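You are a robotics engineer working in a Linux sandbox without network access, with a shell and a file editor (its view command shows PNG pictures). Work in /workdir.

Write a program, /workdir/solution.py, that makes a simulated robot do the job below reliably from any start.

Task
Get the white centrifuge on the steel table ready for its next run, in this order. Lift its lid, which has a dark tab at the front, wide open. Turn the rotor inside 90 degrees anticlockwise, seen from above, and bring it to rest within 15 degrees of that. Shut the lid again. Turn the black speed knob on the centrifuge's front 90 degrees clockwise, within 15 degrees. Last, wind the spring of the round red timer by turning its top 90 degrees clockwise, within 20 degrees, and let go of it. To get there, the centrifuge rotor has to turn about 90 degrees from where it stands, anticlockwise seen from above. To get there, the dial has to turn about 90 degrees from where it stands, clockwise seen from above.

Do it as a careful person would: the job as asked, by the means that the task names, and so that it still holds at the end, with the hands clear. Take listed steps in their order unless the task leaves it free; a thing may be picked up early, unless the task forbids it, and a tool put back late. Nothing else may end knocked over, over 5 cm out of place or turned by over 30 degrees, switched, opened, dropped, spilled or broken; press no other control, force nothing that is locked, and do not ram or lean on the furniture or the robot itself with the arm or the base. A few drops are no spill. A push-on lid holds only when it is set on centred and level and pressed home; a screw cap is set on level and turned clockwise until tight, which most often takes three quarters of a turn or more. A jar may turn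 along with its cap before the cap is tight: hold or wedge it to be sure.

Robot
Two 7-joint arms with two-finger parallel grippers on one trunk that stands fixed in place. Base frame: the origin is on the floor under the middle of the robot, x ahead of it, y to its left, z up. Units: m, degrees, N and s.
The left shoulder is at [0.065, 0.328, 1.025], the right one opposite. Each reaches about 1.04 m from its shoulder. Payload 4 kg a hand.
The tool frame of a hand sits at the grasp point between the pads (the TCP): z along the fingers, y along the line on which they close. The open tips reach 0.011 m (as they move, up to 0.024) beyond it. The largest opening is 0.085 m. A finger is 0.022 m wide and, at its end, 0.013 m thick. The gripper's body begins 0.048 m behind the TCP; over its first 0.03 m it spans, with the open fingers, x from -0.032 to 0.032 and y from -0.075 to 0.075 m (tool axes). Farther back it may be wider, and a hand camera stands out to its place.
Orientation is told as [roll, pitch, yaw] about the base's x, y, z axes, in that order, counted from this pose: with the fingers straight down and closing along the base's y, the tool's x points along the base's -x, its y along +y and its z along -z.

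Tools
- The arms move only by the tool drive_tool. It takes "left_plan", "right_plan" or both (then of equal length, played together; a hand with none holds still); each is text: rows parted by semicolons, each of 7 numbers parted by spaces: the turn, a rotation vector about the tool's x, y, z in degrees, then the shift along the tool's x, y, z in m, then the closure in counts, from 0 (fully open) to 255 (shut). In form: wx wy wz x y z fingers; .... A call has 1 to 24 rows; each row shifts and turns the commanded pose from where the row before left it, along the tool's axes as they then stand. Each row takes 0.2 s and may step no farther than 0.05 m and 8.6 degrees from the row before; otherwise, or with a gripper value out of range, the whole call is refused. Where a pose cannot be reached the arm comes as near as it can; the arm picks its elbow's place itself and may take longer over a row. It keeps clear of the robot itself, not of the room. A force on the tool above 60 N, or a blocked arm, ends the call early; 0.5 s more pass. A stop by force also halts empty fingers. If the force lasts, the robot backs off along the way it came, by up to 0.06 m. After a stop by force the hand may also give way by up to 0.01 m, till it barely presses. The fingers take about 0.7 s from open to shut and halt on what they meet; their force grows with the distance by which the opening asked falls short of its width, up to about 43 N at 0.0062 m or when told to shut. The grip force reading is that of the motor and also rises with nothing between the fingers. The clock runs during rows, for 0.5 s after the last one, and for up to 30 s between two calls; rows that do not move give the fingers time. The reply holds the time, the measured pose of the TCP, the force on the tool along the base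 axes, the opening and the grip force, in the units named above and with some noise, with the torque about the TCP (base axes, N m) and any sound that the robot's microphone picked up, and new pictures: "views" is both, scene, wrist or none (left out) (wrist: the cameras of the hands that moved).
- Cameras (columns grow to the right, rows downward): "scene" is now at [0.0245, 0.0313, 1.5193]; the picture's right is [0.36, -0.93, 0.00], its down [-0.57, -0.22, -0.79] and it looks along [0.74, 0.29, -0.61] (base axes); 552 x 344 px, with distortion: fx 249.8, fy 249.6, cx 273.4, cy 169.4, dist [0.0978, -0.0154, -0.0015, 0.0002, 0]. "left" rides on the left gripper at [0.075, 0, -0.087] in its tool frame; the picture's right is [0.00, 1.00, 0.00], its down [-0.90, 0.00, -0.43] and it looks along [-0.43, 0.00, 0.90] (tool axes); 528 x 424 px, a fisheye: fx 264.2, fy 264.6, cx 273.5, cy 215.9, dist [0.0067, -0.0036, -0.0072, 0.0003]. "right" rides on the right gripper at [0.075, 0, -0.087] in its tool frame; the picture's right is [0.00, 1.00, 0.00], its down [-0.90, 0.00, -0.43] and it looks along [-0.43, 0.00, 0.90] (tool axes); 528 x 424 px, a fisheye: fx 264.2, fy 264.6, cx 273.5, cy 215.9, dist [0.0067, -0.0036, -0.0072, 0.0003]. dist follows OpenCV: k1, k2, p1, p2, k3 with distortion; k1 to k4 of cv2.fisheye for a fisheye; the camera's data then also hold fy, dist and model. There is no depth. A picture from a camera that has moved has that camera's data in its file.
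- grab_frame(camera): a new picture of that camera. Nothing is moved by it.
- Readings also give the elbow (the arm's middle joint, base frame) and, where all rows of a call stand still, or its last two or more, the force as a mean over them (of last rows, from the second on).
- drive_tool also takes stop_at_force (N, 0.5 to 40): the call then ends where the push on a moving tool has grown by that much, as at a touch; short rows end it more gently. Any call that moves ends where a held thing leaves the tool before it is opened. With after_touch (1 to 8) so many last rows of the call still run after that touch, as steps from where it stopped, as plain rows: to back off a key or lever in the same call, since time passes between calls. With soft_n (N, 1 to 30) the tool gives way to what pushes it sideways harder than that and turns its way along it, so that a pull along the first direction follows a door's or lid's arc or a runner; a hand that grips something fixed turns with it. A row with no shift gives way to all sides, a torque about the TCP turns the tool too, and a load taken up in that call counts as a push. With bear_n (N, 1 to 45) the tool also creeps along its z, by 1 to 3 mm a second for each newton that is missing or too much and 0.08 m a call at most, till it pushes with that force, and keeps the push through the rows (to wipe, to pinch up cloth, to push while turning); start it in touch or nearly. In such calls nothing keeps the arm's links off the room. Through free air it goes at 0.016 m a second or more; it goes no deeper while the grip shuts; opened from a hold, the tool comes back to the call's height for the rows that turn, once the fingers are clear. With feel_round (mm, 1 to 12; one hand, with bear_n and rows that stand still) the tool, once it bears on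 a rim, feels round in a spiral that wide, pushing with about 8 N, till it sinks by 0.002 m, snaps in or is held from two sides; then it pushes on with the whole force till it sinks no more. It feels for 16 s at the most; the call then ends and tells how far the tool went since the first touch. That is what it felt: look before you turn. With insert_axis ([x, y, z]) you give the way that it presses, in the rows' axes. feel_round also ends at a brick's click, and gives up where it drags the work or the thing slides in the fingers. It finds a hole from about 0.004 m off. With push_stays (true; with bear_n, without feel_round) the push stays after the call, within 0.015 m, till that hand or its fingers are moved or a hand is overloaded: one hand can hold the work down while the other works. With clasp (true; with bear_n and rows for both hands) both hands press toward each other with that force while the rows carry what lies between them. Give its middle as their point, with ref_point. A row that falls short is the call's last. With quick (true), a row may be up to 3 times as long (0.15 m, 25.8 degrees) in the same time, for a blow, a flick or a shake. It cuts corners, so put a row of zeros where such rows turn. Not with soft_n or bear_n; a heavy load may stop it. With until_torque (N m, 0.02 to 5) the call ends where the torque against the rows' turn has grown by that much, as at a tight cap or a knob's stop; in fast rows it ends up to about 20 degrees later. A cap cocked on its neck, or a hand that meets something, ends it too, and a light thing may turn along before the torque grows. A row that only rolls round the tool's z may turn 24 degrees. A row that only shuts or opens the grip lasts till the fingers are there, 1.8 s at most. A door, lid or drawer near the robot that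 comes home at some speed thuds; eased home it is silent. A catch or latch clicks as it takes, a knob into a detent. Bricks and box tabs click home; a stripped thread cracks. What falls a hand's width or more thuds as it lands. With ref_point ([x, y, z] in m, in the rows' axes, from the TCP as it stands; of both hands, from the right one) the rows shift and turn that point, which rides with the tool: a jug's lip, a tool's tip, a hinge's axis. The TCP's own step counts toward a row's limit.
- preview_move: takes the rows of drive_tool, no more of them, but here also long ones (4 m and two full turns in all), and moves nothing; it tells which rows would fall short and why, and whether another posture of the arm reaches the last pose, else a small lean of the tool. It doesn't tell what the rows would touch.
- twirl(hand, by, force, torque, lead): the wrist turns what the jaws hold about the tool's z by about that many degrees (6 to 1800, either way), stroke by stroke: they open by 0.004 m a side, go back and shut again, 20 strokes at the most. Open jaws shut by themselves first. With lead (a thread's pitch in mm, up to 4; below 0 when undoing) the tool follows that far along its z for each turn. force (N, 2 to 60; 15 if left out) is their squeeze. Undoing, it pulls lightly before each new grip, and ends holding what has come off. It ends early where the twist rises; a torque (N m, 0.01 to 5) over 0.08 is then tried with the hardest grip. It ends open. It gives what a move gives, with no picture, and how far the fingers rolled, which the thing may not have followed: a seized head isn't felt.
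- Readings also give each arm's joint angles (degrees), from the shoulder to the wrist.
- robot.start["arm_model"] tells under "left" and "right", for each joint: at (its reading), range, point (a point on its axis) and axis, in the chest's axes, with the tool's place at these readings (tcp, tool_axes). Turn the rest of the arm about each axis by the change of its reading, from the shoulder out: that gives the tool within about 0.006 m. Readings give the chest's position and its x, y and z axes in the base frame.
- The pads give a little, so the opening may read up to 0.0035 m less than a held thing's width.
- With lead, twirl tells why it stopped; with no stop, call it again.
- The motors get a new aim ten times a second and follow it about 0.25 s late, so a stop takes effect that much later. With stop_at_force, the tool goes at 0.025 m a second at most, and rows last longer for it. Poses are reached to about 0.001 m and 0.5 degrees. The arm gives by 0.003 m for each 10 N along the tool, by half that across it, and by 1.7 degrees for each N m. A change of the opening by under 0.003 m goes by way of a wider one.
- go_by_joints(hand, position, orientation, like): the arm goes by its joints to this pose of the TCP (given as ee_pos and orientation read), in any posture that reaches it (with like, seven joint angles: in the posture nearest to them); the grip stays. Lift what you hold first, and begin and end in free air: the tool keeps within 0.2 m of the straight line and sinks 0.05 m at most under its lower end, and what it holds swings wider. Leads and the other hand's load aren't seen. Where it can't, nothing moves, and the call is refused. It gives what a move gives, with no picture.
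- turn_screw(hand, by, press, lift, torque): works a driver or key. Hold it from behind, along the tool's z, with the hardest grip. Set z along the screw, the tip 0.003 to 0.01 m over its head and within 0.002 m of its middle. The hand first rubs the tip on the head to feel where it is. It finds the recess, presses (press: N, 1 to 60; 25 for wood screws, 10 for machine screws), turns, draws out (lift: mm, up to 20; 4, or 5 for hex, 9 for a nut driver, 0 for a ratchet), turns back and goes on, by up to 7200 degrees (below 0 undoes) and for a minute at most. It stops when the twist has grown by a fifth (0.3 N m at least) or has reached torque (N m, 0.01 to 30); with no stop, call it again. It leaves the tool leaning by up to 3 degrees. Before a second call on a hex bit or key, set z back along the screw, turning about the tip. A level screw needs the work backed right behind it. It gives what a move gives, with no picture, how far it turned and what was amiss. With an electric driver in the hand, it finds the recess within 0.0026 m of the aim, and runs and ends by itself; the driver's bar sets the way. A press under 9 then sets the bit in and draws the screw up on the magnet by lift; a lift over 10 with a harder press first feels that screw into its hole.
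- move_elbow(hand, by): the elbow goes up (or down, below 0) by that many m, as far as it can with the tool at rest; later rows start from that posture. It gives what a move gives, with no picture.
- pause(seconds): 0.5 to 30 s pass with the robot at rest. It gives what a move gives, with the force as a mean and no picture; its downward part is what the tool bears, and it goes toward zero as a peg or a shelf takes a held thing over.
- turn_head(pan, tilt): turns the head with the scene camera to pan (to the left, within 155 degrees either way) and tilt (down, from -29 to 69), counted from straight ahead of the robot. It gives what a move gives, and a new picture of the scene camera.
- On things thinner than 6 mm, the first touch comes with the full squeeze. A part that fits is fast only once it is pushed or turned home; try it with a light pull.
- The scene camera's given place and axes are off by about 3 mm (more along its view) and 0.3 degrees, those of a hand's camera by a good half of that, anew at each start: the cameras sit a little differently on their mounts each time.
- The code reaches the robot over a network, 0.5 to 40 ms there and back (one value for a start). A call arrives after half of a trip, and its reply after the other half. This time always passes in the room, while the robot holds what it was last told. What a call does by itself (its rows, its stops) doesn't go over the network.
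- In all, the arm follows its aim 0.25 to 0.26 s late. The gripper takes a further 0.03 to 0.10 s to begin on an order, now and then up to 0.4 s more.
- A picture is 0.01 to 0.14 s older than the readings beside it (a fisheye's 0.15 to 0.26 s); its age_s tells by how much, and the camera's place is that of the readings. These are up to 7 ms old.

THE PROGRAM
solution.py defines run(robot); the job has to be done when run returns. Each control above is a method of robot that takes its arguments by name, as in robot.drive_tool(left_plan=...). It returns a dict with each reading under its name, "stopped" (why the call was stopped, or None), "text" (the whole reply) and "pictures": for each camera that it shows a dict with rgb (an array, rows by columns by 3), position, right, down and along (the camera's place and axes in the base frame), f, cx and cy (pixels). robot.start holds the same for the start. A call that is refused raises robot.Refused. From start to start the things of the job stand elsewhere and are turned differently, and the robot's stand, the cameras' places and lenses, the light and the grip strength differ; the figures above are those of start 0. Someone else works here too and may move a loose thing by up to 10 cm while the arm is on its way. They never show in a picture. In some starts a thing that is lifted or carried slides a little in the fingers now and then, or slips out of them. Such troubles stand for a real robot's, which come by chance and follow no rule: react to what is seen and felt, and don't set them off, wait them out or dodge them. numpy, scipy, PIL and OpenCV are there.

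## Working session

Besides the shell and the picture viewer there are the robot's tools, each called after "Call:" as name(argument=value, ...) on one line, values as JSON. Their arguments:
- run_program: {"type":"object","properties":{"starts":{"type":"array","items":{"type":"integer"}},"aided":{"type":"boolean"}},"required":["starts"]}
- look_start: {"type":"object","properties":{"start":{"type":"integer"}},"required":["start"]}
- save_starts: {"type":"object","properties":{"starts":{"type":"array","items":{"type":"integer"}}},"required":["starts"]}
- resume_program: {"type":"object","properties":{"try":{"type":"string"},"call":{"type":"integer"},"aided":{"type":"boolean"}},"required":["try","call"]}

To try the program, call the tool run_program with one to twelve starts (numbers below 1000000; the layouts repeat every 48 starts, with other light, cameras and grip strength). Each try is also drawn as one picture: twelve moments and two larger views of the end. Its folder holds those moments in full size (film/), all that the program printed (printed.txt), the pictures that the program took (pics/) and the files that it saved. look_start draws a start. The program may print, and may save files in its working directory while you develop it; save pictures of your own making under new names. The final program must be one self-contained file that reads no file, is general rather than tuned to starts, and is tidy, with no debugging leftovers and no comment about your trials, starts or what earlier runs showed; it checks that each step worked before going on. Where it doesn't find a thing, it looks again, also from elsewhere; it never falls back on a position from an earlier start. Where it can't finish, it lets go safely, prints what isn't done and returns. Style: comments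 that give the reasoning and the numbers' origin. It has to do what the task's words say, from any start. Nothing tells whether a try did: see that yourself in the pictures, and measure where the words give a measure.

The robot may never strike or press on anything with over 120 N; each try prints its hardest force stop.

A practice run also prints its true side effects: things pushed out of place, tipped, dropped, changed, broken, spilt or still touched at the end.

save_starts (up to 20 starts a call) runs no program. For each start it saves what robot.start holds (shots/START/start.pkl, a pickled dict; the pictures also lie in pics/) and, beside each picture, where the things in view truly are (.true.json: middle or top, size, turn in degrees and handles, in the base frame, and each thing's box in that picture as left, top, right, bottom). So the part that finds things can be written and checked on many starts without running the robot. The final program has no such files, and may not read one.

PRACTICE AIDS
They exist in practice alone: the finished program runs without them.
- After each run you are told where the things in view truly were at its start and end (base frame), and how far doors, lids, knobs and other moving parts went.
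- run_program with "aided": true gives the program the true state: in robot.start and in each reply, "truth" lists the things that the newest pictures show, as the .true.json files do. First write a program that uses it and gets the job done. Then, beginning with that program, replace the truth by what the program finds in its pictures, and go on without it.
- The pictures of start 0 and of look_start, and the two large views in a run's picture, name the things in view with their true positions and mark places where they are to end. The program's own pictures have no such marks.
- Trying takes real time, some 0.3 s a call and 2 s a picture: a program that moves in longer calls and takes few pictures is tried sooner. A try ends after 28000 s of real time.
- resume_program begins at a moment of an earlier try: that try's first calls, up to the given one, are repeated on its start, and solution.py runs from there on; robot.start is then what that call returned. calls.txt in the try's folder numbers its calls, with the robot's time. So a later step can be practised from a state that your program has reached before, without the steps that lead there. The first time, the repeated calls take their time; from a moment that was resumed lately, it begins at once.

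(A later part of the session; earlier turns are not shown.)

```bash
cd /workdir/dev; cat p5_see.py
```

```text
# ---------------------------------------------------------------- pictures

class Picture:
    """A camera's picture as `dark` and `red` (both larger where it is more so), NaN where the robot
    itself or the lens's rim is in the way."""

    def __init__(self, rig, camera, data):
        self.place, self.axes = np.array(data["position"]), np.array([data[k] for k in ("right", "down", "along")])
        self.centre, self.focal = np.array([data["cx"], data["cy"]]), np.array([data["f"], data["fy"]])
        self.dist, self.fisheye = np.array(data["dist"], float), data["model"] == "fisheye"
        rgb = np.asarray(data["rgb"], np.float32)
        height, width = rgb.shape[:2]
        rays = self.rays(np.stack(np.meshgrid(np.arange(2, width, 4), np.arange(2, height, 4)), axis=-1))
        hidden = self.fisheye & (rays @ self.axes[2] < 0.53)
        for hand in rig.hands:
            hidden |= hand.hides(self.place, rays, hand.side == camera)
        blank = np.where(cv2.resize(hidden.astype(np.float32), (width, height)) > 0, np.nan, 0).astype(np.float32)
        # A logarithm and a ratio: neither depends on how bright the picture is.
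        self.dark = blank - np.log(rgb.mean(axis=2) + 12)
        self.red = blank + (rgb[..., 0] - rgb[..., 1]) / (rgb[..., 0] + rgb[..., 1] + 24)

    def rays(self, pixels):
        undistort = cv2.fisheye.undistortPoints if self.fisheye else cv2.undistortPoints
        flat = undistort(((pixels - self.centre) / self.focal).reshape(-1, 1, 2), np.eye(3), self.dist)
        return unit(np.insert(flat.reshape(np.shape(pixels)), 2, 1, axis=-1) @ self.axes)

    def project(self, points):
        seen = (points - self.place) @ self.axes.T
        flat, k = seen[..., :2] / np.maximum(seen[..., 2:], 1e-3), self.dist
        r2 = np.minimum((flat ** 2).sum(axis=-1, keepdims=True) + 1e-12, 4 + 96 * self.fisheye)
        if self.fisheye:
            angle = np.arctan(np.sqrt(r2))
            flat = flat * angle * np.polyval([*k[::-1], 1], angle ** 2) / np.sqrt(r2)
        else:
            tangential = k[[3, 2]] * r2 + 2 * flat * (flat @ k[[3, 2]])[..., None]
            flat = flat * np.polyval([k[4], k[1], k[0], 1], r2) + tangential
        return self.centre + self.focal * flat

    def sample(self, layer, pixels):
        return ndimage.map_coordinates(layer, [pixels[..., 1], pixels[..., 0]], order=1, cval=np.nan)

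    def outline(self, corners):
        """Points on the outline of a convex thing, about 2 px apart, and its outward normals."""
        seen = (corners - self.place) @ self.axes.T
        if seen[:, 2].min() < 0.02:
            return np.zeros((0, 3)), np.zeros((0, 2))
        hull = corners[cv2.convexHull((1000 * seen[:, :2] / seen[:, 2:]).astype(np.float32), returnPoints=False)[:, 0]]
        hull = np.vstack([hull, hull[0]])
        along = np.r_[0, np.cumsum(np.linalg.norm(np.diff(self.project(hull), axis=0), axis=1))]
        at = np.linspace(0, along[-1], int(np.clip(along[-1] / 2, 12, 120)), endpoint=False)
        points, ahead = (np.column_stack([np.interp(at + d, along, v) for v in hull.T]) for d in (0, 0.2))
        tangent = unit(self.project(ahead) - self.project(points) + 1e-9)
        return points, tangent[:, ::-1] * [1, -1]

    def edges(self, layer, pixels, normals, reach):
        """How far along each normal, within `reach` px, the layer falls most steeply, and by how much."""
        offsets = np.arange(-reach - 2, reach + 2.1, 0.5)
        profile = self.sample(layer, pixels[:, None] + offsets[:, None] * normals[:, None])
        fall = profile[:, :-4] - profile[:, 4:]  # over 2 px
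        offsets, rows = offsets[2:-2], np.arange(len(pixels))
        best = 2 + np.argmax(np.nan_to_num(fall * np.exp(-0.5 * (offsets / reach) ** 2))[:, 2:-2], axis=1)
        near = best[:, None] + np.arange(-2, 3)
        weight = np.maximum(fall[rows[:, None], near] - 0.5 * fall[rows, best, None], 1e-6)
        return (weight * offsets[near]).sum(axis=1) / weight.sum(axis=1), fall[rows, best]


class Patch:
    """A convex part that is darker (or redder) than what lies round it: its corners, the side from
    which it can be seen, and some points on it and round it."""

    def __init__(self, corners, facing=None, on=(), around=(), layer="dark"):
        self.corners, self.facing, self.layer = np.array(corners, float), facing, layer
        self.on, self.around = np.array(on, float), np.array(around, float)

    def faces(self, picture, frames):
        if self.facing is None:
            return True
        middle = frames[..., :3, :3] @ self.corners.mean(axis=0) + frames[..., :3, 3]
        return (unit(picture.place - middle) * (frames[..., :3, :3] @ self.facing)).sum(axis=-1) > 0.15

    def contrast(self, picture, frames):
        """For many frames: how much darker it is there than all round it; 0 where it can't be seen."""
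        on, around = (picture.sample(picture.dark, picture.project(
            points @ frames[:, :3, :3].transpose(0, 2, 1) + frames[:, None, :3, 3])) for points in (self.on, self.around))
        gain = np.fmin.reduce(on, axis=1) - np.fmax.reduce(around, axis=1)
        return np.nan_to_num(np.clip(gain, -0.1, 0.5)) * self.faces(picture, frames)


def circle(radius, centre, u=X, v=Y, n=36):
    a = np.linspace(0, 2 * np.pi, n, endpoint=False)[:, None]
    return centre + radius * (np.cos(a) * u + np.sin(a) * v)


def corners_of(low, high):
    return np.array(list(itertools.product(*zip(low, high))))


def level_corners(x, y, height):
    return corners_of([-x, -y, height], [x, y, height])[::2]


def fit_outlines(pictures, patches, frame, spread, reach=6):
    """Shift the frame, and turn it about z, till the patches' outlines lie on edges in the pictures.
    `spread` is how far off it may be (x, y, z in m, turn in rad). Gives the new frame and, for each
    patch, the share of its outline that is confirmed in its best picture."""
    def moved(change):
        return frame @ shift(change[:3]) @ turn(Z, np.degrees(change[3]))

    change, shares = np.zeros(4), np.zeros(len(patches))
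    for reach in np.geomspace(reach, 2, 7):
        now, rows, misses = moved(change), [np.diag(1 / np.array(spread))], [-change / spread]
        shares[:] = 0
        for picture, (k, patch) in itertools.product(pictures, enumerate(patches)):
            points, normals = picture.outline(apply(now, patch.corners))
            if not len(points) or not patch.faces(picture, now):
                continue
            pixels = picture.project(points)
            offset, fall = picture.edges(getattr(picture, patch.layer), pixels, normals, reach)
            found = np.isfinite(offset) & (fall > 0.1)
            in_view = max(np.isfinite(offset).sum(), 0.5 * len(offset))
            shares[k] = max(shares[k], (found & (np.abs(offset) < 1.5)).sum() / in_view)
            motions = [*now[:3, :3].T, np.cross(Z, points - now[:3, 3])]
            slopes = np.column_stack([((picture.project(points + 1e-4 * m) - pixels) * normals).sum(axis=1) / 1e-4
                                      for m in motions])
            weight = (1 / np.hypot(1, 3 * offset / reach))[found] / 2
            rows.append(slopes[found] * weight[:, None])
            misses.append(offset[found] * weight)
        change = change + np.linalg.lstsq(np.vstack(rows), np.concatenate(misses), rcond=None)[0]
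    return moved(change), shares


# ---------------------------------------------------------------- finding the centrifuge

BENCH_HEIGHT = 0.9  # that of a standing bench; the search starts from it and the fit then measures it
# How far a fitted frame can be off, from the cameras' mounting errors and half a pixel: for a hand
# camera close by, and for any camera from afar.
NEAR_ERROR, FAR_ERROR = 0.012, 0.03

WINDOW = Patch(circle(0.0345, LID_TOP * Z), Z, circle(0.018, LID_TOP * Z, n=6), circle(0.052, LID_TOP * Z, n=10))
TAB = Patch(corners_of(TAB_LOW, TAB_HIGH), None, [[x, -0.152, 0.172] for x in (-0.022, 0, 0.022)],
            [[-0.056, -0.143, 0.178], [0.056, -0.143, 0.178], [0, -0.125, LID_TOP]])
RAISED_TAB = Patch(apply(lid_turn(LID_OPEN), TAB.corners), None, apply(lid_turn(LID_OPEN), TAB.on),
                   apply(lid_turn(LID_OPEN), [[x, -0.12, HINGE[2]] for x in (-0.04, 0.04)]))
DISPLAY = Patch(corners_of([-0.0725, -0.143, 0.017], [-0.0115, -0.143, 0.045]), -Y,
                [[-0.063, -0.143, 0.031], [-0.053, -0.143, 0.031]], [[-0.09, -0.143, 0.05], [-0.04, -0.143, 0.075]])
KNOB_PATCH = Patch([*circle(KNOB_RADIUS, KNOB, X, Z), *circle(KNOB_RADIUS, KNOB + 0.015 * Y, X, Z)], -Y,
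                   [KNOB + 0.006 * Y], [[0.03, -0.143, 0.085], [0.058, -0.143, 0.055]])
WELL_PATCH = Patch(level_corners(*WELL, 0.162), Z, level_corners(0.065, 0.085, 0.162), level_corners(0.1, 0.07, 0.162))
# With the lid shut and with it open; the first two of each are spots from which a search can start.
MACHINE = {0: [WINDOW, TAB, DISPLAY, KNOB_PATCH], LID_OPEN: [DISPLAY, KNOB_PATCH, WELL_PATCH, RAISED_TAB]}


def on_plane(picture, pixels, height):
    rays = picture.rays(pixels)
    return picture.place + rays * (height - picture.place[2]) / np.minimum(rays[..., 2:], -1e-3)


def dark_spots(picture, height):
    """Pixels of the spots, a few cm in size, that stand out most on a level plane within reach."""
    grid = np.stack(np.meshgrid(np.arange(0, 1.2, 0.004), np.arange(-1, 1, 0.004), [height]), axis=-1)[:, :, 0]
    pixels = picture.project(grid)
    dark = picture.sample(picture.dark, pixels)
    valid = np.isfinite(dark).astype(np.float32)
    inner, outer = (ndimage.gaussian_filter(np.nan_to_num(dark), s) / (ndimage.gaussian_filter(valid, s) + 1e-6)
                    for s in (4, 10))
    stands_out = (inner - outer) * valid
    peaks = (stands_out == ndimage.maximum_filter(stands_out, 9)) & (stands_out > 0.08)
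    return pixels[peaks][np.argsort(outer[peaks] - stands_out[peaks])[:12]]  # dark on bright comes first


def find_machine(pictures, lid, height):
    """The frame of the centrifuge with its lid at this angle, or None. Each dark spot is tried as one
    of its patches, at every heading; the best try has to be confirmed by three of the four."""
    headings = np.array([turn(Z, a) for a in range(0, 360, 4)])
    nudges = 0.006 * np.array(list(itertools.product((-1, 0, 1), (-1, 0, 1), (0,))))
    patches, tries = MACHINE[lid], []
    for picture, patch in itertools.product(pictures, patches[:2]):
        middle = patch.corners.mean(axis=0)
        for pixel in dark_spots(picture, height + middle[2]):
            frames = np.tile(headings, (len(nudges), 1, 1, 1))
            frames[..., :3, 3] = (on_plane(picture, pixel, height + middle[2]) + nudges[:, None]
                                  - headings[:, :3, :3] @ middle)
            frames = frames.reshape(-1, 4, 4)
            frames = frames[patch.contrast(picture, frames) > 0.1]
            if len(frames):
                score = sum(p.contrast(view, frames) for view in pictures for p in patches)
                tries.append((score.max(), frames[np.argmax(score)]))
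    for _, frame in sorted(tries, key=lambda entry: -entry[0])[:4]:
        frame, shares = fit_outlines(pictures, patches, frame, [0.02, 0.02, 0.006, 0.1], 10)
        contrasts = [max(p.contrast(view, frame[None])[0] for view in pictures) for p in patches]
        if ((shares > 0.7) & (np.array(contrasts) > 0.15)).sum() >= 3:
            return frame
    return None


def confirm(picture, patches, frame, what):
    """The frame as this picture shows it, if the first of the patches is within 20 mm of its place."""
    seen, shares = fit_outlines([picture], patches, frame, [0.006, 0.006, 0.004, 0.01], 12)
    middle = patches[0].corners.mean(axis=0)
    if shares[0] < 0.6 or np.linalg.norm(apply(seen, middle) - apply(frame, middle)) > 0.02:
        raise Trouble(f"{what} is not seen where it should be")
    return seen


# ---------------------------------------------------------------- finding the timer

TIMER_CAP = Patch(np.vstack([circle(r, z * Z) for r, z in ((0.031, 0.050), (0.029, 0.056), (0.026, 0.059))]), layer="red")


def find_timer(picture, bench):
    """The place of the timer on the table, or None: a red blob there whose outline is that of its cap."""
    count, _, stats, middles = cv2.connectedComponentsWithStats((picture.red > 0.22).astype(np.uint8))
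    table = bench.frame[2, 3]
    for k in sorted(range(1, count), key=lambda k: -stats[k, cv2.CC_STAT_AREA])[:4]:
        place = on_plane(picture, middles[k], table + 0.056) - 0.056 * Z
        if bench.on_table(place):
            reach = 3 + 0.015 * picture.focal[0] / np.linalg.norm(place - picture.place)
            frame, shares = fit_outlines([picture], [TIMER_CAP], shift(place), [0.03, 0.03, 0.002, 0.01], reach)
            if shares[0] > 0.65:
                return frame[:3, 3]
    return None


# ---------------------------------------------------------------- how far a round part has turned

def unroll(picture, layer, frame, rings):
    """The layer along circles (radius, height) round the frame's z: a row each, a column per degree."""
    points = np.array([circle(radius, height * Z, n=360) for radius, height in rings])
    return picture.sample(layer, picture.project(apply(frame, points)))


def marks_of(rows, finest, widest):
    """What stands out between two widths (degrees) along the rows, without the even shading."""
    valid = np.isfinite(rows)
    fine, wide = (ndimage.gaussian_filter1d(np.nan_to_num(rows), s, mode="wrap")
                  / (ndimage.gaussian_filter1d(valid * 1.0, s, mode="wrap") + 1e-6) for s in (finest, widest))
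    return np.where(valid, fine - wide, np.nan)


def turn_between(before, after, rolled):
    """How far the marks have gone round while the hand rolled by so much. Unless they clearly show a
    slip or a knock, the part has followed the hand. Like marks correlate by over 0.6, others under 0.4."""
    def likeness(angle):
        a, b = np.roll(before, angle, axis=1), after
        both = np.isfinite(a + b)
        a, b = a[both], b[both]
        return a @ b / (np.linalg.norm(a) * np.linalg.norm(b) + 1e-9) * (both.mean() > 0.1)

    angles = round(rolled / 2) + np.arange(-26, 27)  # under the 60 degrees between the timer's numerals
    scores = np.array([likeness(a) for a in angles])
    best, followed = np.argmax(scores), scores[np.abs(angles - rolled) < 6].max()
    if scores[best] > 0.55 and scores[best] == followed:
        return (angles[best] + rolled) / 2  # two measures that agree, each good to a degree or two
    if scores[best] > max(0.55, followed + 0.2):
        return float(angles[best])
    return rolled
```

```bash
cd /workdir/dev; cat p6_steps.py
```

```text
# ---------------------------------------------------------------- the lid
# No arm reaches far enough to swing round with the lid, so a pinched tab would have to pivot in the
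# pads, where it creeps and jams. Instead the lid rests on the finger tips by its own weight.

PRONG = 0.020      # an opening at which both tips fit under the 70 mm tab
FORK = 0.065       # an opening that takes the 26 mm lid at a skew, with room on both sides
ON_TAB = 0.009     # how far the tips go under the 14 mm tab
EASED = 0.005      # m/s at which the lid comes home: a degree a second


def prop(lid, pitch, lap=ON_TAB, width=PRONG):
    """The tool (centrifuge's frame), its fingers pitched up from level, with their tips bearing the
    lid at this angle, `lap` in from the tab's outer edge."""
    slant = np.radians(lid + pitch)
    fingers = np.array([0, np.cos(slant), np.sin(slant)])
    up = np.cross(X, fingers)
    level = np.interp(lap, [ON_TAB, 0.024], [TAB_LOW[2], HINGE[2]])  # from the tab to the lid itself
    # Below a slant of 0 the tab's edge lies on the fingers' sides; above 90 their lower corners lead.
    level += lap * np.tan(min(slant, 0)) + 0.022 * min(fingers[1], 0)
    corner = np.array([0, TAB_LOW[1] + lap, level])
    return lid_turn(lid) @ tool_pose(corner - 0.011 * up - tip_reach(width) * fingers, fingers, up)


def fork(lid, side, camera, top, bottom, hook):
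    """The tool (centrifuge's frame) with the lid loose between its fingers, the near tip bearing it.
    The hand comes from the left (side -1) or the right, at the (slew, pitch) `top` while the lid is up
    and `bottom` when it is down, and rolls with the lid. Up, the far finger reaches 14 mm round the
    side edge, `hook` from the corner. Lower down, the near tip goes by the corner to the tab."""
    slew, pitch = np.interp(lid, [25, 73], [bottom[0], top[0]]), np.interp(lid, [10, 60], [bottom[1], top[1]])
    fingers = (lid_turn(-lid) @ turn(Z, side * slew) @ turn(X, pitch))[:3, 1]
    ahead, slant = unit(fingers * [1, 1, 0]), np.arcsin(fingers[2])
    edge = np.array([side * (BODY[0] - 0.014), hook - BODY[1], HINGE[2]]) + FORK * np.sin(slant) * ahead
    corner = [side * (BODY[0] - 0.022), 0.022 - BODY[1], HINGE[2]]
    # Under the tab, its edge lies on the pad if the fingers slant down; else it lies on their tip.
    y = TAB_LOW[1] + ON_TAB - 0.011 * abs(ahead[0])
    tab = [0, y, TAB_LOW[2] + np.tan(min(slant, 0)) * ON_TAB / max(ahead[1], 0.3)]
    behind_tab = [side * 0.02, y + 0.018, HINGE[2] + np.tan(min(slant, 0)) * 0.013 / max(ahead[1], 0.3)]
    tip = [np.interp(lid, [28, 38, 56, 73], v) for v in zip(tab, behind_tab, corner, edge)]
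    across = np.cross(ahead, Z)
    place = tip + np.cross(across, fingers) * FORK / 2 - tip_reach(FORK) * fingers
    return lid_turn(lid) @ tool_pose(place, fingers, camera * side * across)


def feel_lid(hand, bench, pitch):
    """A hand camera sits some mm off its given place, too much for the tab, the nut and the knob.
    A light touch of the open tips on the lid's top, and one on its front, take that out."""
    axes = prop(0, pitch)[:3, :3]
    for edge, spot, way in ((-0.011, [0, -BODY[1] + 0.02, LID_TOP], -Z), (0.011, [0, -BODY[1], 0.178], Y)):
        corner = np.array([edge, 0, tip_reach(OPEN)])
        far, near, beyond = (bench.frame @ pose(axes, spot + way * d - axes @ corner) for d in (-0.04, -0.01, 0.012))
        hand.drive([far, near])
        if hand.drive(beyond, speed=0.006, stop_at_force=2.5):
            raise Trouble("the lid is not felt where it is seen")
        bench.refine(bench.frame @ shift(way * ((bench.local(apply(hand.pose(), corner)) - spot) @ way)))
        hand.drive(far)


def swing_lid(hand, arc, speed):
    """Take the lid along the arc. It would slam if it were left half way, so a swing that is stopped
    is undone before the fingers leave."""
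    if not hand.drive(arc[0], stop_at_force=10):
        raise Trouble("the fingers met something on their way to the lid")
    try:
        hand.drive(arc, speed=speed, spin=25)
    except Trouble:
        reached = int(np.argmin([distance(m, hand.aim) for m in arc]))
        hand.drive(arc[reached:0:-1], speed=0.03)
        hand.drive(arc[0], speed=EASED)
        raise


def open_lid(rig):
    bench, options = rig.bench, []
    if bench.lid == LID_OPEN:
        return
    lids = np.linspace(-1, LID_OPEN - 1.5, 21)  # from 5 mm under the tab to 7 mm short of the stop
    for low, high in itertools.product((-12, -25, -35, -45, -52, -60), (-30, -15, 0, 15)):
        pitches = np.linspace(low, high, len(lids))
        # Once the fingers are steep enough to act as a ramp, their tips slide in under the lid itself.
        arc = [prop(lid, pitch, np.interp(lid + pitch, [60, 85], [ON_TAB, 0.024])) for lid, pitch in zip(lids, pitches)]
        poses = [back(prop(0, low, 0), 0.09), *arc, back(arc[-1], 0.09)]
        options.append(Option([bench.frame @ m for m in poses], 0.02 * abs(low + 25) + 0.01 * abs(high + 15),
                              [0, *lids, LID_OPEN], arc=arc, pitch=low))
    hand, option = rig.begin(options, "the lid's tab")
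    hand.grip(OPEN)
    frame = find_machine([hand.look()], 0, bench.frame[2, 3])
    if frame is None or bench.follow(frame, FAR_ERROR):
        raise Trouble("the centrifuge is not where it was seen")
    bench.refine(frame)
    feel_lid(hand, bench, option.pitch)
    arc = [bench.frame @ m for m in option.arc]
    hand.drive(back(arc[0], 0.035), PRONG, rest=2)
    swing_lid(hand, arc, 0.09)
    bench.lid = LID_OPEN  # past the upright, it leans back to its stop
    hand.drive(hand.aim, rest=2)
    hand.drive(back(hand.aim, 0.09))
    hand.grip(OPEN)
    confirm(hand.look(), [RAISED_TAB], bench.frame, "the open lid's tab")


def shut_lid(rig):
    bench, options = rig.bench, []
    if bench.lid == 0:
        return
    tops = [(56, -12), (56, 3), (56, 15), (72, -12), (72, 3)]
    bottoms = [(0, -12), (0, -30), (0, -46), (20, -12), (20, -30), (20, -44), (35, -10), (35, -25), (35, -38)]
    for side, camera, top, bottom, hook in itertools.product((-1, 1), (-1, 1), tops, bottoms, (0.03, 0.13, 0.19)):
        first = LID_OPEN - np.degrees(0.009 / (HINGE[1] + BODY[1] - hook))  # the near tip 9 mm off the lid
        lids = [first, 90, 81, 73, 67, 62, 56, 50, 44, 38, 33, 28, 21, 14, 8, 2.5, -1.2]
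        arc = [bench.frame @ fork(lid, side, camera, top, bottom, hook) for lid in lids]
        options.append(Option([back(arc[0], 0.09), *arc, back(arc[-1], 0.09)], 0.01 * abs(bottom[1] + 20) + 3 * hook,
                              [LID_OPEN, *lids[:-1], 0, 0], arc=arc))
    hand, option = rig.begin(options, "the lid's edge")
    hand.grip(FORK)
    frame = find_machine([hand.look(), rig.look("scene")], LID_OPEN, bench.frame[2, 3])
    if frame is not None and bench.follow(frame, FAR_ERROR):
        raise Trouble("the centrifuge has been moved")
    hand.drive(back(option.arc[0], 0.04))
    swing_lid(hand, option.arc[:-1], 0.07)
    hand.drive(option.arc[-1], speed=EASED)
    bench.lid = 0
    hand.drive(option.way[-1])
    hand.grip(OPEN)
    confirm(hand.look(), [TAB, WINDOW, DISPLAY, KNOB_PATCH], bench.frame, "the shut lid's tab")


# ---------------------------------------------------------------- the three round parts

SQUEEZE = 0.007  # the opening asked falls this short of a thing's width: about the full grip force


class RoundPart:
    """Something to be pinched and turned about its axis, stroke by stroke, with a look after each.
    Its frame has z along the axis, toward the hand, and its origin on the plane that the finger tips
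    have to stay off. A hold is (tilt of the fingers from the axis, direction of that lean, +1 or -1
    for the camera toward that plane or toward the axis); the pads are parallel to the axis in all."""
    clear, press = 0.003, 0  # how far the tips stay off that plane; how hard the hand bears down (N)
    longest = 32.0           # a stroke, in degrees: a tilted hand has no room and no reach for more

    def __init__(self, rig):
        self.rig, self.bench = rig, rig.bench
        self.turned = 0.0   # anticlockwise, seen from the hand
        self.rolled = 0.0   # what the hand has done since the last look
        self.last = None    # the marks at that look

    def grasp(self, hold, angle=0.0):
        tilt, lean, side = hold
        t = np.radians(tilt)
        fingers, outward = -np.array([np.sin(t), 0, np.cos(t)]), np.array([np.cos(t), 0, -np.sin(t)])
        # The pads' lowest corner is placed so that they cover most of the part, even if it is 3 mm off.
        corner = np.array([np.interp(tilt, [0, 20, 45, 90], [0.011, 0.004, 0.002, -0.007]), 0, self.clear])
        place = corner - 0.011 * outward - tip_reach(2 * self.radius) * fingers
        return self.frame() @ turn(Z, lean + angle) @ tool_pose(place, fingers, side * outward)

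    def lookout(self, hold):
        return back(self.grasp(hold), 0.08)

    def sweep(self, hold, by=None):
        """From the lookout in to the part, round with it, and out again."""
        arc = [self.grasp(hold, a) for a in np.linspace(-0.5, 0.5, 5) * (by or self.longest)]
        return [self.lookout(hold), back(arc[0], 0.04), *arc, back(arc[-1], 0.04), self.lookout(hold)]

    def room(self, way):
        return self.bench.hand_room(way, self.opening, without=self.touches)

    def options(self, way_of):
        """The holds for which way_of(hold) leaves the hand 5 mm of room; 18 mm is ample."""
        options = []
        for hold in itertools.product(self.tilts, self.leans, self.sides):
            way = way_of(hold)
            room = self.room(way)
            if room > 0.005:
                options.append(Option(way, 150 * max(0.018 - room, 0) + self.cost(*hold), hold=hold))
        return options

    def cost(self, tilt, lean, side):
        return 0.02 * tilt

    def approach(self, way_of, ready=None):
        """Have a hand at the lookout, with a fresh look that leaves its way as planned. `ready` is the
        (hand, option) that is there already."""
        for _ in range(4):
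            hand, option = ready or self.rig.begin(self.options(way_of), f"the {self.name}")
            if hand.width != self.opening:
                hand.grip(self.opening)
            marks = self.marks(hand.look())
            if self.last is not None:
                self.turned += self.followed(marks)
            self.last, self.rolled = marks, 0.0
            way = way_of(option.hold)
            if distance(way[0], option.way[0]) < 0.025 and self.room(way) > 0.002:
                return hand, option
            ready = None
        raise Trouble(f"the way to the {self.name} keeps changing")

    def followed(self, marks):
        return turn_between(self.last, marks, self.rolled)

    def take(self, hand, grasp):
        hand.drive(back(grasp, 0.04))
        if not hand.drive(grasp, stop_at_force=8):
            if distance(hand.aim, grasp) < 0.008:
                self.clear += 0.003  # the plane is nearer than it was seen
            raise Trouble(f"the fingers met something on their way to the {self.name}")
        hand.grip(2 * self.radius - SQUEEZE)
        if not hand.holds():
            raise Trouble(f"the fingers missed the {self.name}")

    def leave(self, hand, lookout):
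        hand.grip(self.opening)
        hand.drive(back(hand.aim, 0.04))
        if self.press:  # bearing down shifts the commanded pose, which the settled arm then shows
            hand.drive(hand.aim, rest=3)
            hand.aim = hand.pose()
        hand.drive(lookout)

    def stroke(self, hand, hold, by):
        _, _, *arc, _, lookout = self.sweep(hold, by)
        posture, gripped = hand.joints(), None
        try:
            self.take(hand, arc[0])
            gripped, bear = hand.pose(), {}
            if self.press:
                bear = dict(bear_n=self.press, insert_axis=(hand.aim[:3, :3].T @ -Z).tolist())
                arc = arc[:1] * 4 + arc  # a second for the push to build up
            hand.drive(arc, spin=20, rest=3, **bear)  # the rows at rest bring the part to a stand
        finally:
            if gripped is not None:
                roll = Rotation.from_matrix(hand.pose()[:3, :3] @ gripped[:3, :3].T).as_rotvec(degrees=True)
                self.rolled = roll @ self.frame()[:3, 2]
            self.leave(hand, lookout)
        if np.abs(hand.joints() - posture).max() > 0.25:  # the elbow wanders from stroke to stroke
            hand.hop(posture)

    def turn(self):
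        ready = None
        for _ in range(8):
            ready = hand, option = self.approach(self.sweep, ready)
            left = self.goal - self.turned
            if abs(left) < 5:
                return
            self.stroke(hand, option.hold, left / np.ceil(abs(left) / self.longest))
        raise Trouble(f"the {self.name} slips")

    def see_machine(self, picture, patches):
        """The machine's frame as this picture shows it. Within the camera's own error, the frame that
        was felt stays the better one to move by."""
        seen = confirm(picture, patches, self.bench.frame, f"the {self.name}")
        self.bench.follow(seen, NEAR_ERROR)
        return seen


class Rotor(RoundPart):
    """Turned by the nut on its hub, which is 12 mm high and rounded on top, so the tips go right down
    to the hub. A pinch that is 1 mm off centre turns it a tenth more or less than the hand, so the
    measure is the eight tube holes alone."""
    name, goal, radius, opening, touches = "rotor", 90.0, NUT_RADIUS, 0.045, ("nut",)
    tilts, leans, sides = (0, 12, 22, 30, 36), range(0, 360, 20), (1, -1)
    clear = 0.001
    longest = 24.0  # about half the 45 degrees between the holes, so that each look has one reading

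    def frame(self):
        return self.bench.frame @ shift([0, 0, ROTOR_TOP])

    def marks(self, picture):
        """The holes' angle, up to 45 degrees: the phase of the thin dark rims round their circle."""
        thin = picture.dark - cv2.morphologyEx(np.nan_to_num(picture.dark, nan=9), cv2.MORPH_OPEN, np.ones((5, 5)))
        holes = [(radius, 0.112) for radius in np.arange(0.044, 0.058, 0.0005)]
        rims = unroll(picture, thin, self.see_machine(picture, [WELL_PATCH]), holes).mean(axis=0)
        rims = np.nan_to_num(rims - np.nanmean(rims))
        wave = rims @ np.exp(8j * np.radians(np.arange(360)))
        if not abs(wave) > 0.25 * np.abs(rims).sum():
            raise Trouble("the rotor's holes are not to be made out")
        return np.degrees(np.angle(wave)) / 8

    def followed(self, marks):
        middle = 0.8 * self.rolled  # of all that it may have done, from not following to overshooting
        return middle + wrap(marks - self.last - middle, 45)


class Knob(RoundPart):
    """It sits too low for a level hand, so the fingers come from above. Its white pointer shows how
    far it has turned."""
    name, goal, radius, opening, touches = "speed knob", -90.0, KNOB_RADIUS, 0.040, ("knob",)
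    tilts, leans, sides = (40, 47, 53, 58, 62, 65), range(-32, 33, 8), (-1,)
    axes = np.column_stack([Z, -X, -Y])

    def frame(self):
        return self.bench.frame @ pose(self.axes, [KNOB[0], -BODY[1], KNOB[2]])

    def marks(self, picture):
        face = self.see_machine(picture, [KNOB_PATCH, DISPLAY]) @ pose(self.axes, KNOB)
        pointer = [(radius, 0.003) for radius in (0.005, 0.006, 0.007, 0.008)]  # it stands proud of the rim
        return marks_of(unroll(picture, picture.dark, face, pointer), 4, 40)


class Timer(RoundPart):
    """It stands loose, and its own weight does not keep its base from turning along with the top;
    pressed on the table with 10 N it all but stays. It also runs back as it ticks, 6 degrees a
    minute, hence 4 degrees to spare.
    The scale under its cap shows how far it has turned, to a camera that is low enough."""
    name, goal, radius, opening, touches = "timer", -94.0, 0.031, OPEN, ("timer",)
    tilts, leans, sides = (0, 15, 30, 38, 45, 55), range(0, 360, 20), (1, -1)
    press = 10

    def frame(self):
        return shift(self.bench.timer + [0, 0, 0.038])

    def lookout(self, hold):
        """High enough to clear the timer, wherever it may be put meanwhile."""
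        tool = back(self.grasp(hold), 0.07)
        lowest = apply(tool, hand_skin(OPEN, 0.03))[:, 2].min() - self.bench.timer[2]
        return shift(Z * max(TIMER_TOP + 0.03 - lowest, 0)) @ tool

    def cost(self, tilt, lean, side):
        return 0.05 * abs(tilt - 42) + 2 * (side < 0)

    def marks(self, picture):
        place = find_timer(picture, self.bench)
        if place is None:
            self.bench.timer = None
            raise Trouble("the timer is not seen where it should be")
        facing = circle(1, 0, n=360) @ unit((picture.place - place) * [1, 1, 0]) > 0.6
        scale = unroll(picture, picture.dark, shift(place), [(self.radius, z) for z in np.linspace(0.040, 0.048, 9)])
        pointer = unroll(picture, picture.red, shift(place), [(self.radius, z) for z in (0.024, 0.026, 0.028)])
        pointer = marks_of(np.where(facing, pointer, np.nan), 1, 10).mean(axis=0)
        return marks_of(np.where(facing, scale, np.nan), 1, 6), pointer, place

    def followed(self, marks):
        """The top's turn, less that of the base where its red pointer is in view."""
        if np.linalg.norm(marks[2] - self.last[2]) > 0.015:
            return self.rolled  # it has been moved, and so perhaps turned as a whole
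        top = turn_between(self.last[0], marks[0], self.rolled)
        before, after = np.nan_to_num([self.last[1], marks[1]])
        if min(before.max(), after.max()) > 0.04:
            return top - wrap(np.argmax(after) - np.argmax(before))
        return top

    def slide(self, place):
        """Slide it over the table; it is never lifted, so it cannot fall."""
        def way_of(hold):
            there, grasp = shift(place - self.bench.timer), self.grasp(hold)
            return [self.lookout(hold), back(grasp, 0.04), grasp, there @ grasp, there @ back(grasp, 0.04),
                    there @ self.lookout(hold)]

        hand, option = self.approach(way_of)
        _, _, grasp, end, _, lookout = way_of(option.hold)
        try:
            self.take(hand, grasp)
            hand.drive(end, speed=0.04)
        finally:
            self.leave(hand, lookout)
        self.marks(hand.look())
        if np.linalg.norm(self.bench.timer - place) > 0.02:
            raise Trouble("the timer has not gone where it was slid")
```

```bash
cd /workdir/dev; cat p7_job.py; cat dbg.py; cat mk.sh
```

```text
# ---------------------------------------------------------------- looking round

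def aim_head(rig, point):
    to = point - rig.robot.start["pictures"]["scene"]["position"]
    rig.call("turn_head", pan=float(np.degrees(np.arctan2(to[1], to[0]))),
             tilt=float(np.clip(np.degrees(np.arctan2(-to[2], np.hypot(*to[:2]))), 0, 65)))


def look_all(rig):
    return [rig.hands[0].look(), rig.look("right"), rig.look("scene")]


def first_views(rig):
    """Ever wider looks, by moves that are safe before anything is known: the hands only go up."""
    yield [Picture(rig, camera, data) for camera, data in rig.robot.start["pictures"].items()]
    raised = [shift(0.14 * Z) @ hand.aim for hand in rig.hands]

    def tip_hands(pan):
        """Tipped forward, a hand's camera sees the bench over its fingers."""
        for hand, tool in zip(rig.hands, raised):
            with contextlib.suppress(Trouble):
                hand.drive(pose(hand.aim[:3, :3], tool[:3, 3]))
                hand.drive(turn(Z, 0.6 * pan, tool[:3, 3]) @ turn(Y, -30, tool[:3, 3]) @ tool)

    tip_hands(0)
    yield look_all(rig)
    for pan in (0, 45, -45):
        tip_hands(pan)
        rig.call("turn_head", pan=pan, tilt=35)
        yield look_all(rig)


def later_views(rig):
    aim_head(rig, apply(rig.bench.frame, [0.1, 0, 0.15]))
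    yield look_all(rig)
    for hand in rig.hands:
        hand.park()
    yield look_all(rig)


def find_bench(rig):
    for pictures in first_views(rig):
        for height in BENCH_HEIGHT + np.array([0, -0.03, 0.03]):
            frame = find_machine(pictures, 0, height)
            if frame is not None:
                rig.bench = Bench(frame)
                for picture in pictures:
                    rig.note_timer(picture)
                return
    raise Trouble("the centrifuge is not to be seen")


def hand_view(rig, tools):
    """A picture from whichever of these poses a hand reaches best."""
    options = [Option([tool], 0) for tool in tools if rig.bench.hand_room([tool], OPEN) > 0.05]
    hand, _ = rig.begin(options, "a view of the table")
    hand.grip(OPEN)
    return hand.look()


def take_stock(rig):
    """After trouble: see where the centrifuge is and whether its lid is up or down, first from afar
    and then with a hand from close by."""
    bench = rig.bench

    def seen_in(pictures, error):
        for lid in MACHINE:
            frame = find_machine(pictures, lid, bench.frame[2, 3])
            if frame is not None:
                bench.lid = lid
                bench.follow(frame, error)
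                return True
        return False

    if not any(seen_in(pictures, FAR_ERROR) for pictures in later_views(rig)):
        raise Trouble("the centrifuge is not to be seen")
    with contextlib.suppress(Trouble):
        tools = [bench.frame @ turn(Z, slew, -BODY[1] * Y) @ back(prop(0, pitch), 0.12)
                 for slew in (-30, -15, 0, 15, 30) for pitch in (-25, -40, -55)]
        seen_in([hand_view(rig, tools)], NEAR_ERROR)


def locate_timer(rig):
    """With the head if that will do; else a hand looks down beside, before and behind the machine."""
    bench = rig.bench
    if bench.timer is not None or any(bench.timer is not None for _ in later_views(rig)):
        return
    for spot in ([0.28, 0.05], [0.3, -0.22], [-0.05, -0.24], [-0.2, 0.05], [0.6, -0.24]):
        with contextlib.suppress(Trouble):
            hand_view(rig, [bench.home @ shift([*spot, 0]) @ turn(Z, lean) @ turn(Y, tilt) @ back(pose(TOOL_DOWN), 0.28)
                            for lean in range(0, 360, 30) for tilt in (0, 20, 35)])
        if bench.timer is not None:
            return
    raise Trouble("the timer is not to be seen")


# ---------------------------------------------------------------- the job

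class Job:
    """The steps in their order. Each can be taken up again where trouble has cut it short."""

    def __init__(self, rig):
        self.rig, self.bench = rig, rig.bench
        self.rotor, self.knob, self.timer = Rotor(rig), Knob(rig), Timer(rig)
        self.timer_home = None  # where the timer belongs, while it is slid aside
        self.steps = [lambda: open_lid(rig), self.turn_rotor, lambda: shut_lid(rig), self.turn_knob, self.wind_timer]

    def turn_rotor(self):
        open_lid(self.rig)
        self.rotor.turn()

    def place_aside(self):
        """The nearest place for the timer that leaves a hand room at the knob."""
        bench, knob, place = self.bench, self.knob, self.bench.timer
        rings = [circle(far, place, *bench.frame[:3, :2].T, n=12) for far in (0.04, 0.06, 0.08, 0.10, 0.13)]
        try:
            bench.timer = None
            for _, _, option, _ in self.rig.choose(knob.options(knob.sweep))[:3]:
                way, bench.timer = knob.sweep(option.hold), None
                enough = min(knob.room(way) - 0.001, 0.015)
                for spot in np.vstack(rings):
                    bench.timer = spot
                    # In front of the machine, 25 mm from it, and 10 mm inside the table's edge.
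                    if -0.257 < bench.local(spot)[1] < -0.2 and knob.room(way) > enough:
                        return spot
        finally:
            bench.timer = place
        raise Trouble("no arm has room at the speed knob")

    def turn_knob(self):
        if self.bench.timer is not None and not self.rig.choose(self.knob.options(self.knob.sweep)):
            aside = self.place_aside()
            if self.timer_home is None:
                self.timer_home = self.bench.timer
            self.timer.slide(aside)
        self.knob.turn()

    def wind_timer(self):
        locate_timer(self.rig)
        if self.timer_home is not None:
            self.timer.slide(self.timer_home)
            self.timer_home = None
        self.timer.turn()


def let_go(rig):
    """Open any hand that holds something, and draw back one that is close to anything."""
    for hand in rig.hands:
        with contextlib.suppress(Trouble, rig.robot.Refused):
            hand.aim = hand.pose()
            if hand.holds():
                hand.grip(min(float(hand.read("grip_width")) + 0.02, OPEN))
            if rig.bench.hand_room([hand.aim], hand.width) < 0.025:
                hand.drive(back(hand.aim, 0.06), speed=0.05)


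def go_home(rig):
    for hand in rig.hands:
        with contextlib.suppress(Trouble, rig.robot.Refused):
            if rig.bench.hand_room([hand.pose()], hand.width) < 0.12:
                hand.travel(hand.home)


STEPS = ["opening the lid", "turning the rotor", "shutting the lid", "turning the speed knob", "winding the timer"]


def run(robot):
    warnings.filterwarnings("ignore", "Gimbal lock")  # level fingers: any of the equal angles will do
    rig, done = Rig(robot), 0
    try:
        find_bench(rig)
        job = Job(rig)
        for name, step in zip(STEPS, job.steps):
            for tries_left in (3, 2, 1, 0):
                try:
                    step()
                    break
                except (Trouble, robot.Refused) as trouble:
                    print(f"While {name}: {trouble}")
                    let_go(rig)
                    if not tries_left:
                        raise
                    take_stock(rig)
            done += 1
        print(f"Done: rotor {job.rotor.turned:.0f} degrees anticlockwise, speed knob {-job.knob.turned:.0f} and "
              f"timer {-job.timer.turned:.0f} degrees clockwise, lid shut.")
    except (Trouble, robot.Refused) as trouble:
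        print(f"Given up ({trouble}). Not done: {', '.join(STEPS[done:])}.")
    if rig.bench is not None:
        go_home(rig)
import pickle,time,warnings,builtins
_LOG=open('log.txt','w')
def log(*a): builtins.print(*a,file=_LOG,flush=True)
def print(*a): log(*a);builtins.print(*a)
warnings.filterwarnings('ignore')
np.set_printoptions(suppress=True,linewidth=200,precision=4)
def _truth(r):
    return {t['name'].split()[-1]:round(t['now'],1) for t in r.get('truth',[]) if 'now' in t and t['name'] in ('centrifuge lid','centrifuge rotor','centrifuge speed knob','dial')}|{'timer':(t['centre'][:2],t['yaw'],t['tilt']) for t in r.get('truth',[]) if t['name']=='lab timer'}
_call=Rig.call
def call(self,name,**a):
    try: r=_call(self,name,**a)
    except self.robot.Refused as e:
        log('REFUSED',name,e);raise
    self.n=getattr(self,'n',0)+1
    h=a.get('hand') or ('left' if 'left_plan' in a else 'right' if 'right_plan' in a else None)
    extra=[l for l in r['text'].split('\n') if not l.startswith(('left_','right_','left joints','right joints','time_s','chest','head','pictures','truth','stops so'))]
    if name=='preview_move': log('#%d preview'%self.n,r['text'])
    elif h and self.bench is not None:
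        H=[x for x in self.hands if x.side==h][0];Ri=self.bench.frame[:3,:3].T
        dq='' if 'like' not in a else 'dq%d'%np.abs(np.array(a['like'])-H.read('joint angles')).max()
        log('#%d %s %s t%.0f'%(self.n,name[:2],h[0],r['time_s']),(self.bench.local(H.read('ee_pos'))*1e3).round(1),'F',(Ri@H.read('contact_force')).round(1),'M',(Ri@H.read('wrist_torque')).round(2),'w%.1f g%.0f'%(H.read('grip_width')*1e3,H.read('gripper_force')),H.read('joint angles').round().astype(int).tolist(),dq,*extra,_truth(r) or '')
    elif name!='grab_frame': log('#%d'%self.n,name,a,*extra,_truth(r) or '')
    else:
        p=r['pictures'][a['camera']]
        pickle.dump(({**p,'camera':a['camera'],'reply':{k:v for k,v in self.reply.items() if k not in('pictures','truth','text')}},None if self.bench is None else self.bench.frame,r.get('truth')),open('s%03d.pkl'%self.n,'wb'));log('#%d snap'%self.n,a['camera'],_truth(r) or '')
    return r
Rig.call=call
def true_bench(r):
    Th={t['name']:t for t in r['truth']}
    l=Th['centrifuge lid'];y=np.array(l['pivot'])-np.array(l['handles'][0]);yaw=round((np.degrees(np.arctan2(y[1],y[0]))-90)/45)*45
    R=turn(Z,yaw)[:3,:3]
    b=Bench(pose(R,Th['centrifuge']['centre'][:2]+[0.9] if 'centrifuge' in Th else np.array(l['pivot'])-R@HINGE))
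    if 'dial' in Th: b.timer=np.array(Th['dial']['centre'][:2]+[0.9])
    return b
def view(cam,at,up=(0,0,1)):
    a=unit(np.array(at)-cam);u=np.array(up,float);u=unit(u-a*(a@u));d=-u;r=np.cross(d,a)
    Rc=np.c_[r,d,a];Rt=np.c_[[0,1,0],[-0.9035,0,-0.4286],[-0.4286,0,0.9035]]
    R=Rc@Rt.T;return pose(R,np.array(cam)-R@[0.075,0,-0.087])

_begin=Rig.begin
def _bg(s,o,what,hands=None):
    t=time.process_time();H,o2=_begin(s,o,what,hands);log('PLAN',what,H.side,getattr(o2,'hold',None) or [np.round(s.bench.frame[:3,:3].T@o2.way[i][:3,2],2) for i in (0,-1)],'%d options %.1fs cost %.1f'%(len(o),time.process_time()-t,o2.cost));return H,o2
Rig.begin=_bg
_park=Hand.park
def _pk(s): log('PLAN park',s.side);return _park(s)
Hand.park=_pk
_tb=turn_between
def turn_between(a,b,rolled):
    r=_tb(a,b,rolled)
    def lk(k):
        x=np.roll(a,k,axis=1);m=np.isfinite(x+b);return x[m]@b[m]/(np.linalg.norm(x[m])*np.linalg.norm(b[m])+1e-9)
    A=round(rolled/2)+np.arange(-26,27);S=np.array([lk(k) for k in A]);far=np.abs(A-rolled)>12
    log('TURN rolled %.1f -> %.1f; best %d %.2f, far %.2f'%(rolled,r,A[S.argmax()],S.max(),S[far].max() if far.any() else 0));return r
_tf=Timer.followed
def _f2(s,m):
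    r=_tf(s,m);log('TURN timer %.1f pointer %.3f %.3f'%(r,np.nanmax(s.last[1]),np.nanmax(m[1])));return r
Timer.followed=_f2
_rel=Bench.refine
def _r2(s,f):
    D=np.linalg.inv(s.frame)@f;log('RELOC',(D[:3,3]*1e3).round(1),'%.2f'%np.degrees(np.arctan2(D[1,0],D[0,0])),'->',f[:3,3],'%.2f'%np.degrees(np.arctan2(f[1,0],f[0,0])));_rel(s,f)
Bench.refine=_r2
_fo=Bench.follow
def _f3(s,f,e):
    D=np.linalg.inv(s.frame)@f;r=_fo(s,f,e)
    if r or e>0.01: log('FOLLOW' if r else 'follow',(D[:3,3]*1e3).round(1),'%.2f'%np.degrees(np.arctan2(D[1,0],D[0,0])),e)
    return r
Bench.follow=_f3
_rf=Rotor.followed
def _f4(s,m):
    r=_rf(s,m);log('TURN rolled %.1f -> %.1f; best %d 1.00, phase %.1f'%(s.rolled,r,round(r),m));return r
Rotor.followed=_f4
#!/bin/bash
cd /workdir/dev; cat p[0-9]*_*.py dbg.py $@ > ../solution.py
```

```bash
cd /workdir; cat dev/arc.py; ls runs | tail -12; grep -n -B8 -A5 thud runs/043_start290/log.txt | cut -c1-220
```

```text
import pickle,glob,re,sys
exec(''.join(open(f).read() for f in sorted(glob.glob('/workdir/dev/p[0-9]_*.py'))))
st=pickle.load(open(sorted(glob.glob('/workdir/shots/*/start.pkl'))[0],'rb'))
np.set_printoptions(suppress=True,precision=2,linewidth=200)
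AR={s[0]:Arm(st,s) for s in('left','right')}
for f in sorted(glob.glob('/workdir/runs/0[234]*_*/log.txt'),key=lambda f:(int(f.split('start')[-1].split('/')[0])%48,f)):
    if int(f.split('/')[3][:3])<28: continue
    L=open(f).read().split('\n')
    for i,l in enumerate(L):
        if l.startswith("PLAN the lid's edge"):
            Q=[]
            for k in L[i+1:i+16]:
                m=re.match(r'#\d+ dr (\w).*?w(\S+) g\d+ (\[.*?\])',k)
                if k.startswith(('PLAN','While')): break
                if m and float(m.group(2))<80: Q.append(eval(m.group(3)));h=m.group(1)
            if len(Q)<5: continue
            A=AR[h];p,_,t=A.chain(np.radians(Q));c,r=A.links(p,t)
            g=np.min([(box_gap(c[:,2:],*b)-r[2:]).min(1) for b in TRUNK[1:3]],axis=0)
            lf=A.elbow_lift(p[:,3],p[:,5])+.12
            if g.min()<0.17 or lf.min()<0.3: print(f.split('/')[3][-12:],int(f.split('start')[-1].split('/')[0])%48,h,'gap %.2f lift %.2f'%(g.min(),lf.min()),Q[0],Q[4],'elbow',p[int(g.argmin()),3],'wrist',p[int(g.argmin()),5])
041_start257
041_start259
041_start275
042_start240
043_start288
043_start290
043_start293
043_start294
043_start296
043_start298
043_start306
043_start313
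101-#84 pause {'seconds': 0.5} 
102-#85 snap left 
103-#86 snap scene 
104-follow [ 1.8  3.1 -1.9] -0.68 0.03
105-#87 dr l t189 [-135.4  166.1  407. ] F [-0.8 -1.   0. ] M [-0.01  0.01  0.  ] w65.6 g0 [-26, 14, -15, 104, 40, -36, -43]  
106-#88 dr l t191 [-103.5  190.   408.6] F [-0.6 -0.9 -0.2] M [-0.01 -0.03 -0.02] w65.6 g0 [-23, 19, -15, 97, 39, -33, -42]  
107-#89 dr l t197 [-71.7 -55.6 379.8] F [ 0.1 -0.8 -0.6] M [-0.05  0.04 -0.04] w66.0 g1 [16, 6, -22, 115, -59, -48, 106]  
108-#90 dr l t202 [  -8.2 -161.   213.3] F [-0.2 -0.2 -1.6] M [-0.02 -0.01  0.01] w66.0 g1 [40, 30, -24, 108, -75, -78, 134]  
109:#91 dr l t207 [  -7.  -165.6  193.3] F [0.4 0.1 0.1] M [-0.04 -0.01  0.01] w65.6 g0 [40, 33, -24, 108, -74, -80, 134]  heard: thud 
110-#92 dr l t208 [ -56.7 -239.8  208.9] F [ 0.6 -1.9  0.7] M [ 0.01 -0.02 -0.01] w65.6 g0 [50, 30, -27, 112, -84, -88, 133]  
111-#93 dr l t209 [ -56.8 -239.7  208.8] F [ 0.3 -0.1  0.1] M [-0.02 -0.02 -0.01] w85.1 g0 [50, 30, -27, 112, -83, -88, 133]  
112-#94 pause {'seconds': 0.5} 
113-#95 snap left 
114-PLAN park left
```

```bash
cd /workdir; grep -l thud runs/0[2-4]*/log.txt; for d in runs/043_start288 runs/041_*; do echo $d; grep PLAN $d/log.txt | cut -c1-140; tail -1 $d/calls.txt | cut -c1-60; done 2>/dev/null | head -60
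```

```text
runs/020_start1/log.txt
runs/020_start10/log.txt
runs/021_start1/log.txt
runs/021_start2/log.txt
runs/022_start0/log.txt
runs/022_start1/log.txt
runs/022_start2/log.txt
runs/023_start0/log.txt
runs/023_start19/log.txt
runs/023_start29/log.txt
runs/023_start4/log.txt
runs/035_start161/log.txt
runs/040_start192/log.txt
runs/040_start199/log.txt
runs/040_start205/log.txt
runs/041_start243/log.txt
runs/043_start290/log.txt
runs/043_start288
PLAN park right
PLAN the lid's tab left [array([ 0.  ,  0.91, -0.42]), array([-0.  ,  0.97, -0.26])] 24 options 25.5s cost 0.0
PLAN the rotor left (12, 200, -1) 122 options 2.7s cost 0.2
PLAN the lid's edge left [array([0.83, 0.56, 0.05]), array([ 0.52,  0.74, -0.42])] 540 options 26.4s cost 0.1
PLAN park left
PLAN the speed knob right (62, 24, -1) 2 options 2.0s cost 2.9
PLAN the timer right (38, 180, 1) 98 options 1.4s cost 0.2
176 335.5 s go_by_joints
runs/041_start240
PLAN park right
PLAN the lid's tab left [array([ 0.  ,  0.82, -0.57]), array([ 0.  ,  0.97, -0.26])] 24 options 4.7s cost 0.2
PLAN the rotor left (12, 200, -1) 122 options 0.6s cost 0.2
PLAN the lid's edge left [array([ 0.81,  0.55, -0.21]), array([ 0.52,  0.74, -0.42])] 540 options 3.8s cost 0.1
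PLAN park left
PLAN the speed knob right (65, 24, -1) 1 options 0.7s cost 3.1
PLAN the timer right (38, 180, 1) 98 options 0.4s cost 0.2
183 290.0 s go_by_joints
runs/041_start242
PLAN park right
PLAN the lid's tab left [array([ 0.  ,  0.91, -0.42]), array([ 0.,  1., -0.])] 24 options 4.0s cost 0.1
PLAN the rotor left (22, 180, 1) 122 options 0.7s cost 0.4
PLAN the lid's edge left [array([ 0.93,  0.3 , -0.21]), array([ 0.52,  0.74, -0.42])] 540 options 4.2s cost 0.1
PLAN park left
PLAN the speed knob right (53, -16, -1) 22 options 1.3s cost 1.1
PLAN the timer right (45, 280, 1) 98 options 0.5s cost 0.2
178 292.1 s go_by_joints
runs/041_start243
PLAN park right
PLAN the lid's tab left [array([-0.  ,  0.91, -0.42]), array([-0.,  1.,  0.])] 24 options 3.7s cost 0.1
PLAN the rotor left (22, 180, 1) 122 options 0.6s cost 0.4
PLAN the lid's edge left [array([ 0.93,  0.3 , -0.21]), array([ 0.52,  0.74, -0.42])] 540 options 3.1s cost 0.1
PLAN park left
PLAN the speed knob right (47, -8, -1) 38 options 2.7s cost 0.9
PLAN the timer right (55, 200, 1) 54 options 0.2s cost 0.7
172 279.3 s go_by_joints
runs/041_start244
PLAN the lid's tab right [array([ 0.  ,  0.5 , -0.87]), array([ 0.  ,  0.97, -0.26])] 24 options 2.0s cost 0.7
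PLAN the rotor right (12, 340, -1) 122 options 1.5s cost 0.2
PLAN park right
PLAN the lid's edge left [array([0.83, 0.56, 0.05]), array([ 0.56,  0.81, -0.17])] 540 options 3.4s cost 0.2
PLAN the timer left (45, 120, 1) 61 options 0.5s cost 0.5
PLAN park right
PLAN the speed knob left (58, 24, -1) 38 options 1.0s cost 2.4
PLAN the timer left (45, 120, 1) 61 options 0.8s cost 0.5
PLAN park right
PLAN the timer left (38, 140, 1) 48 options 0.6s cost 0.4
205 307.0 s go_by_joints
runs/041_start255
PLAN park right
PLAN the lid's tab left [array([-0.  ,  0.91, -0.42]), array([-0.  ,  0.97,  0.26])] 24 options 3.8s cost 0.3
PLAN the rotor left (22, 180, 1) 122 options 0.8s cost 0.4
PLAN the lid's edge left [array([ 0.93,  0.3 , -0.21]), array([ 0.52,  0.74, -0.42])] 540 options 4.0s cost 0.1
PLAN park left
PLAN the speed knob right (47, -8, -1) 38 options 2.9s cost 0.9
PLAN the timer right (38, 200, 1) 176 options 0.2s cost 0.2
182 302.5 s go_by_joints
runs/041_start257
PLAN the lid's tab left [array([ 0.  ,  0.62, -0.79]), array([ 0.  ,  0.97, -0.26])] 24 options 2.6s cost 0.5
PLAN the rotor left (22, 200, 1) 122 options 0.4s cost 0.5
```

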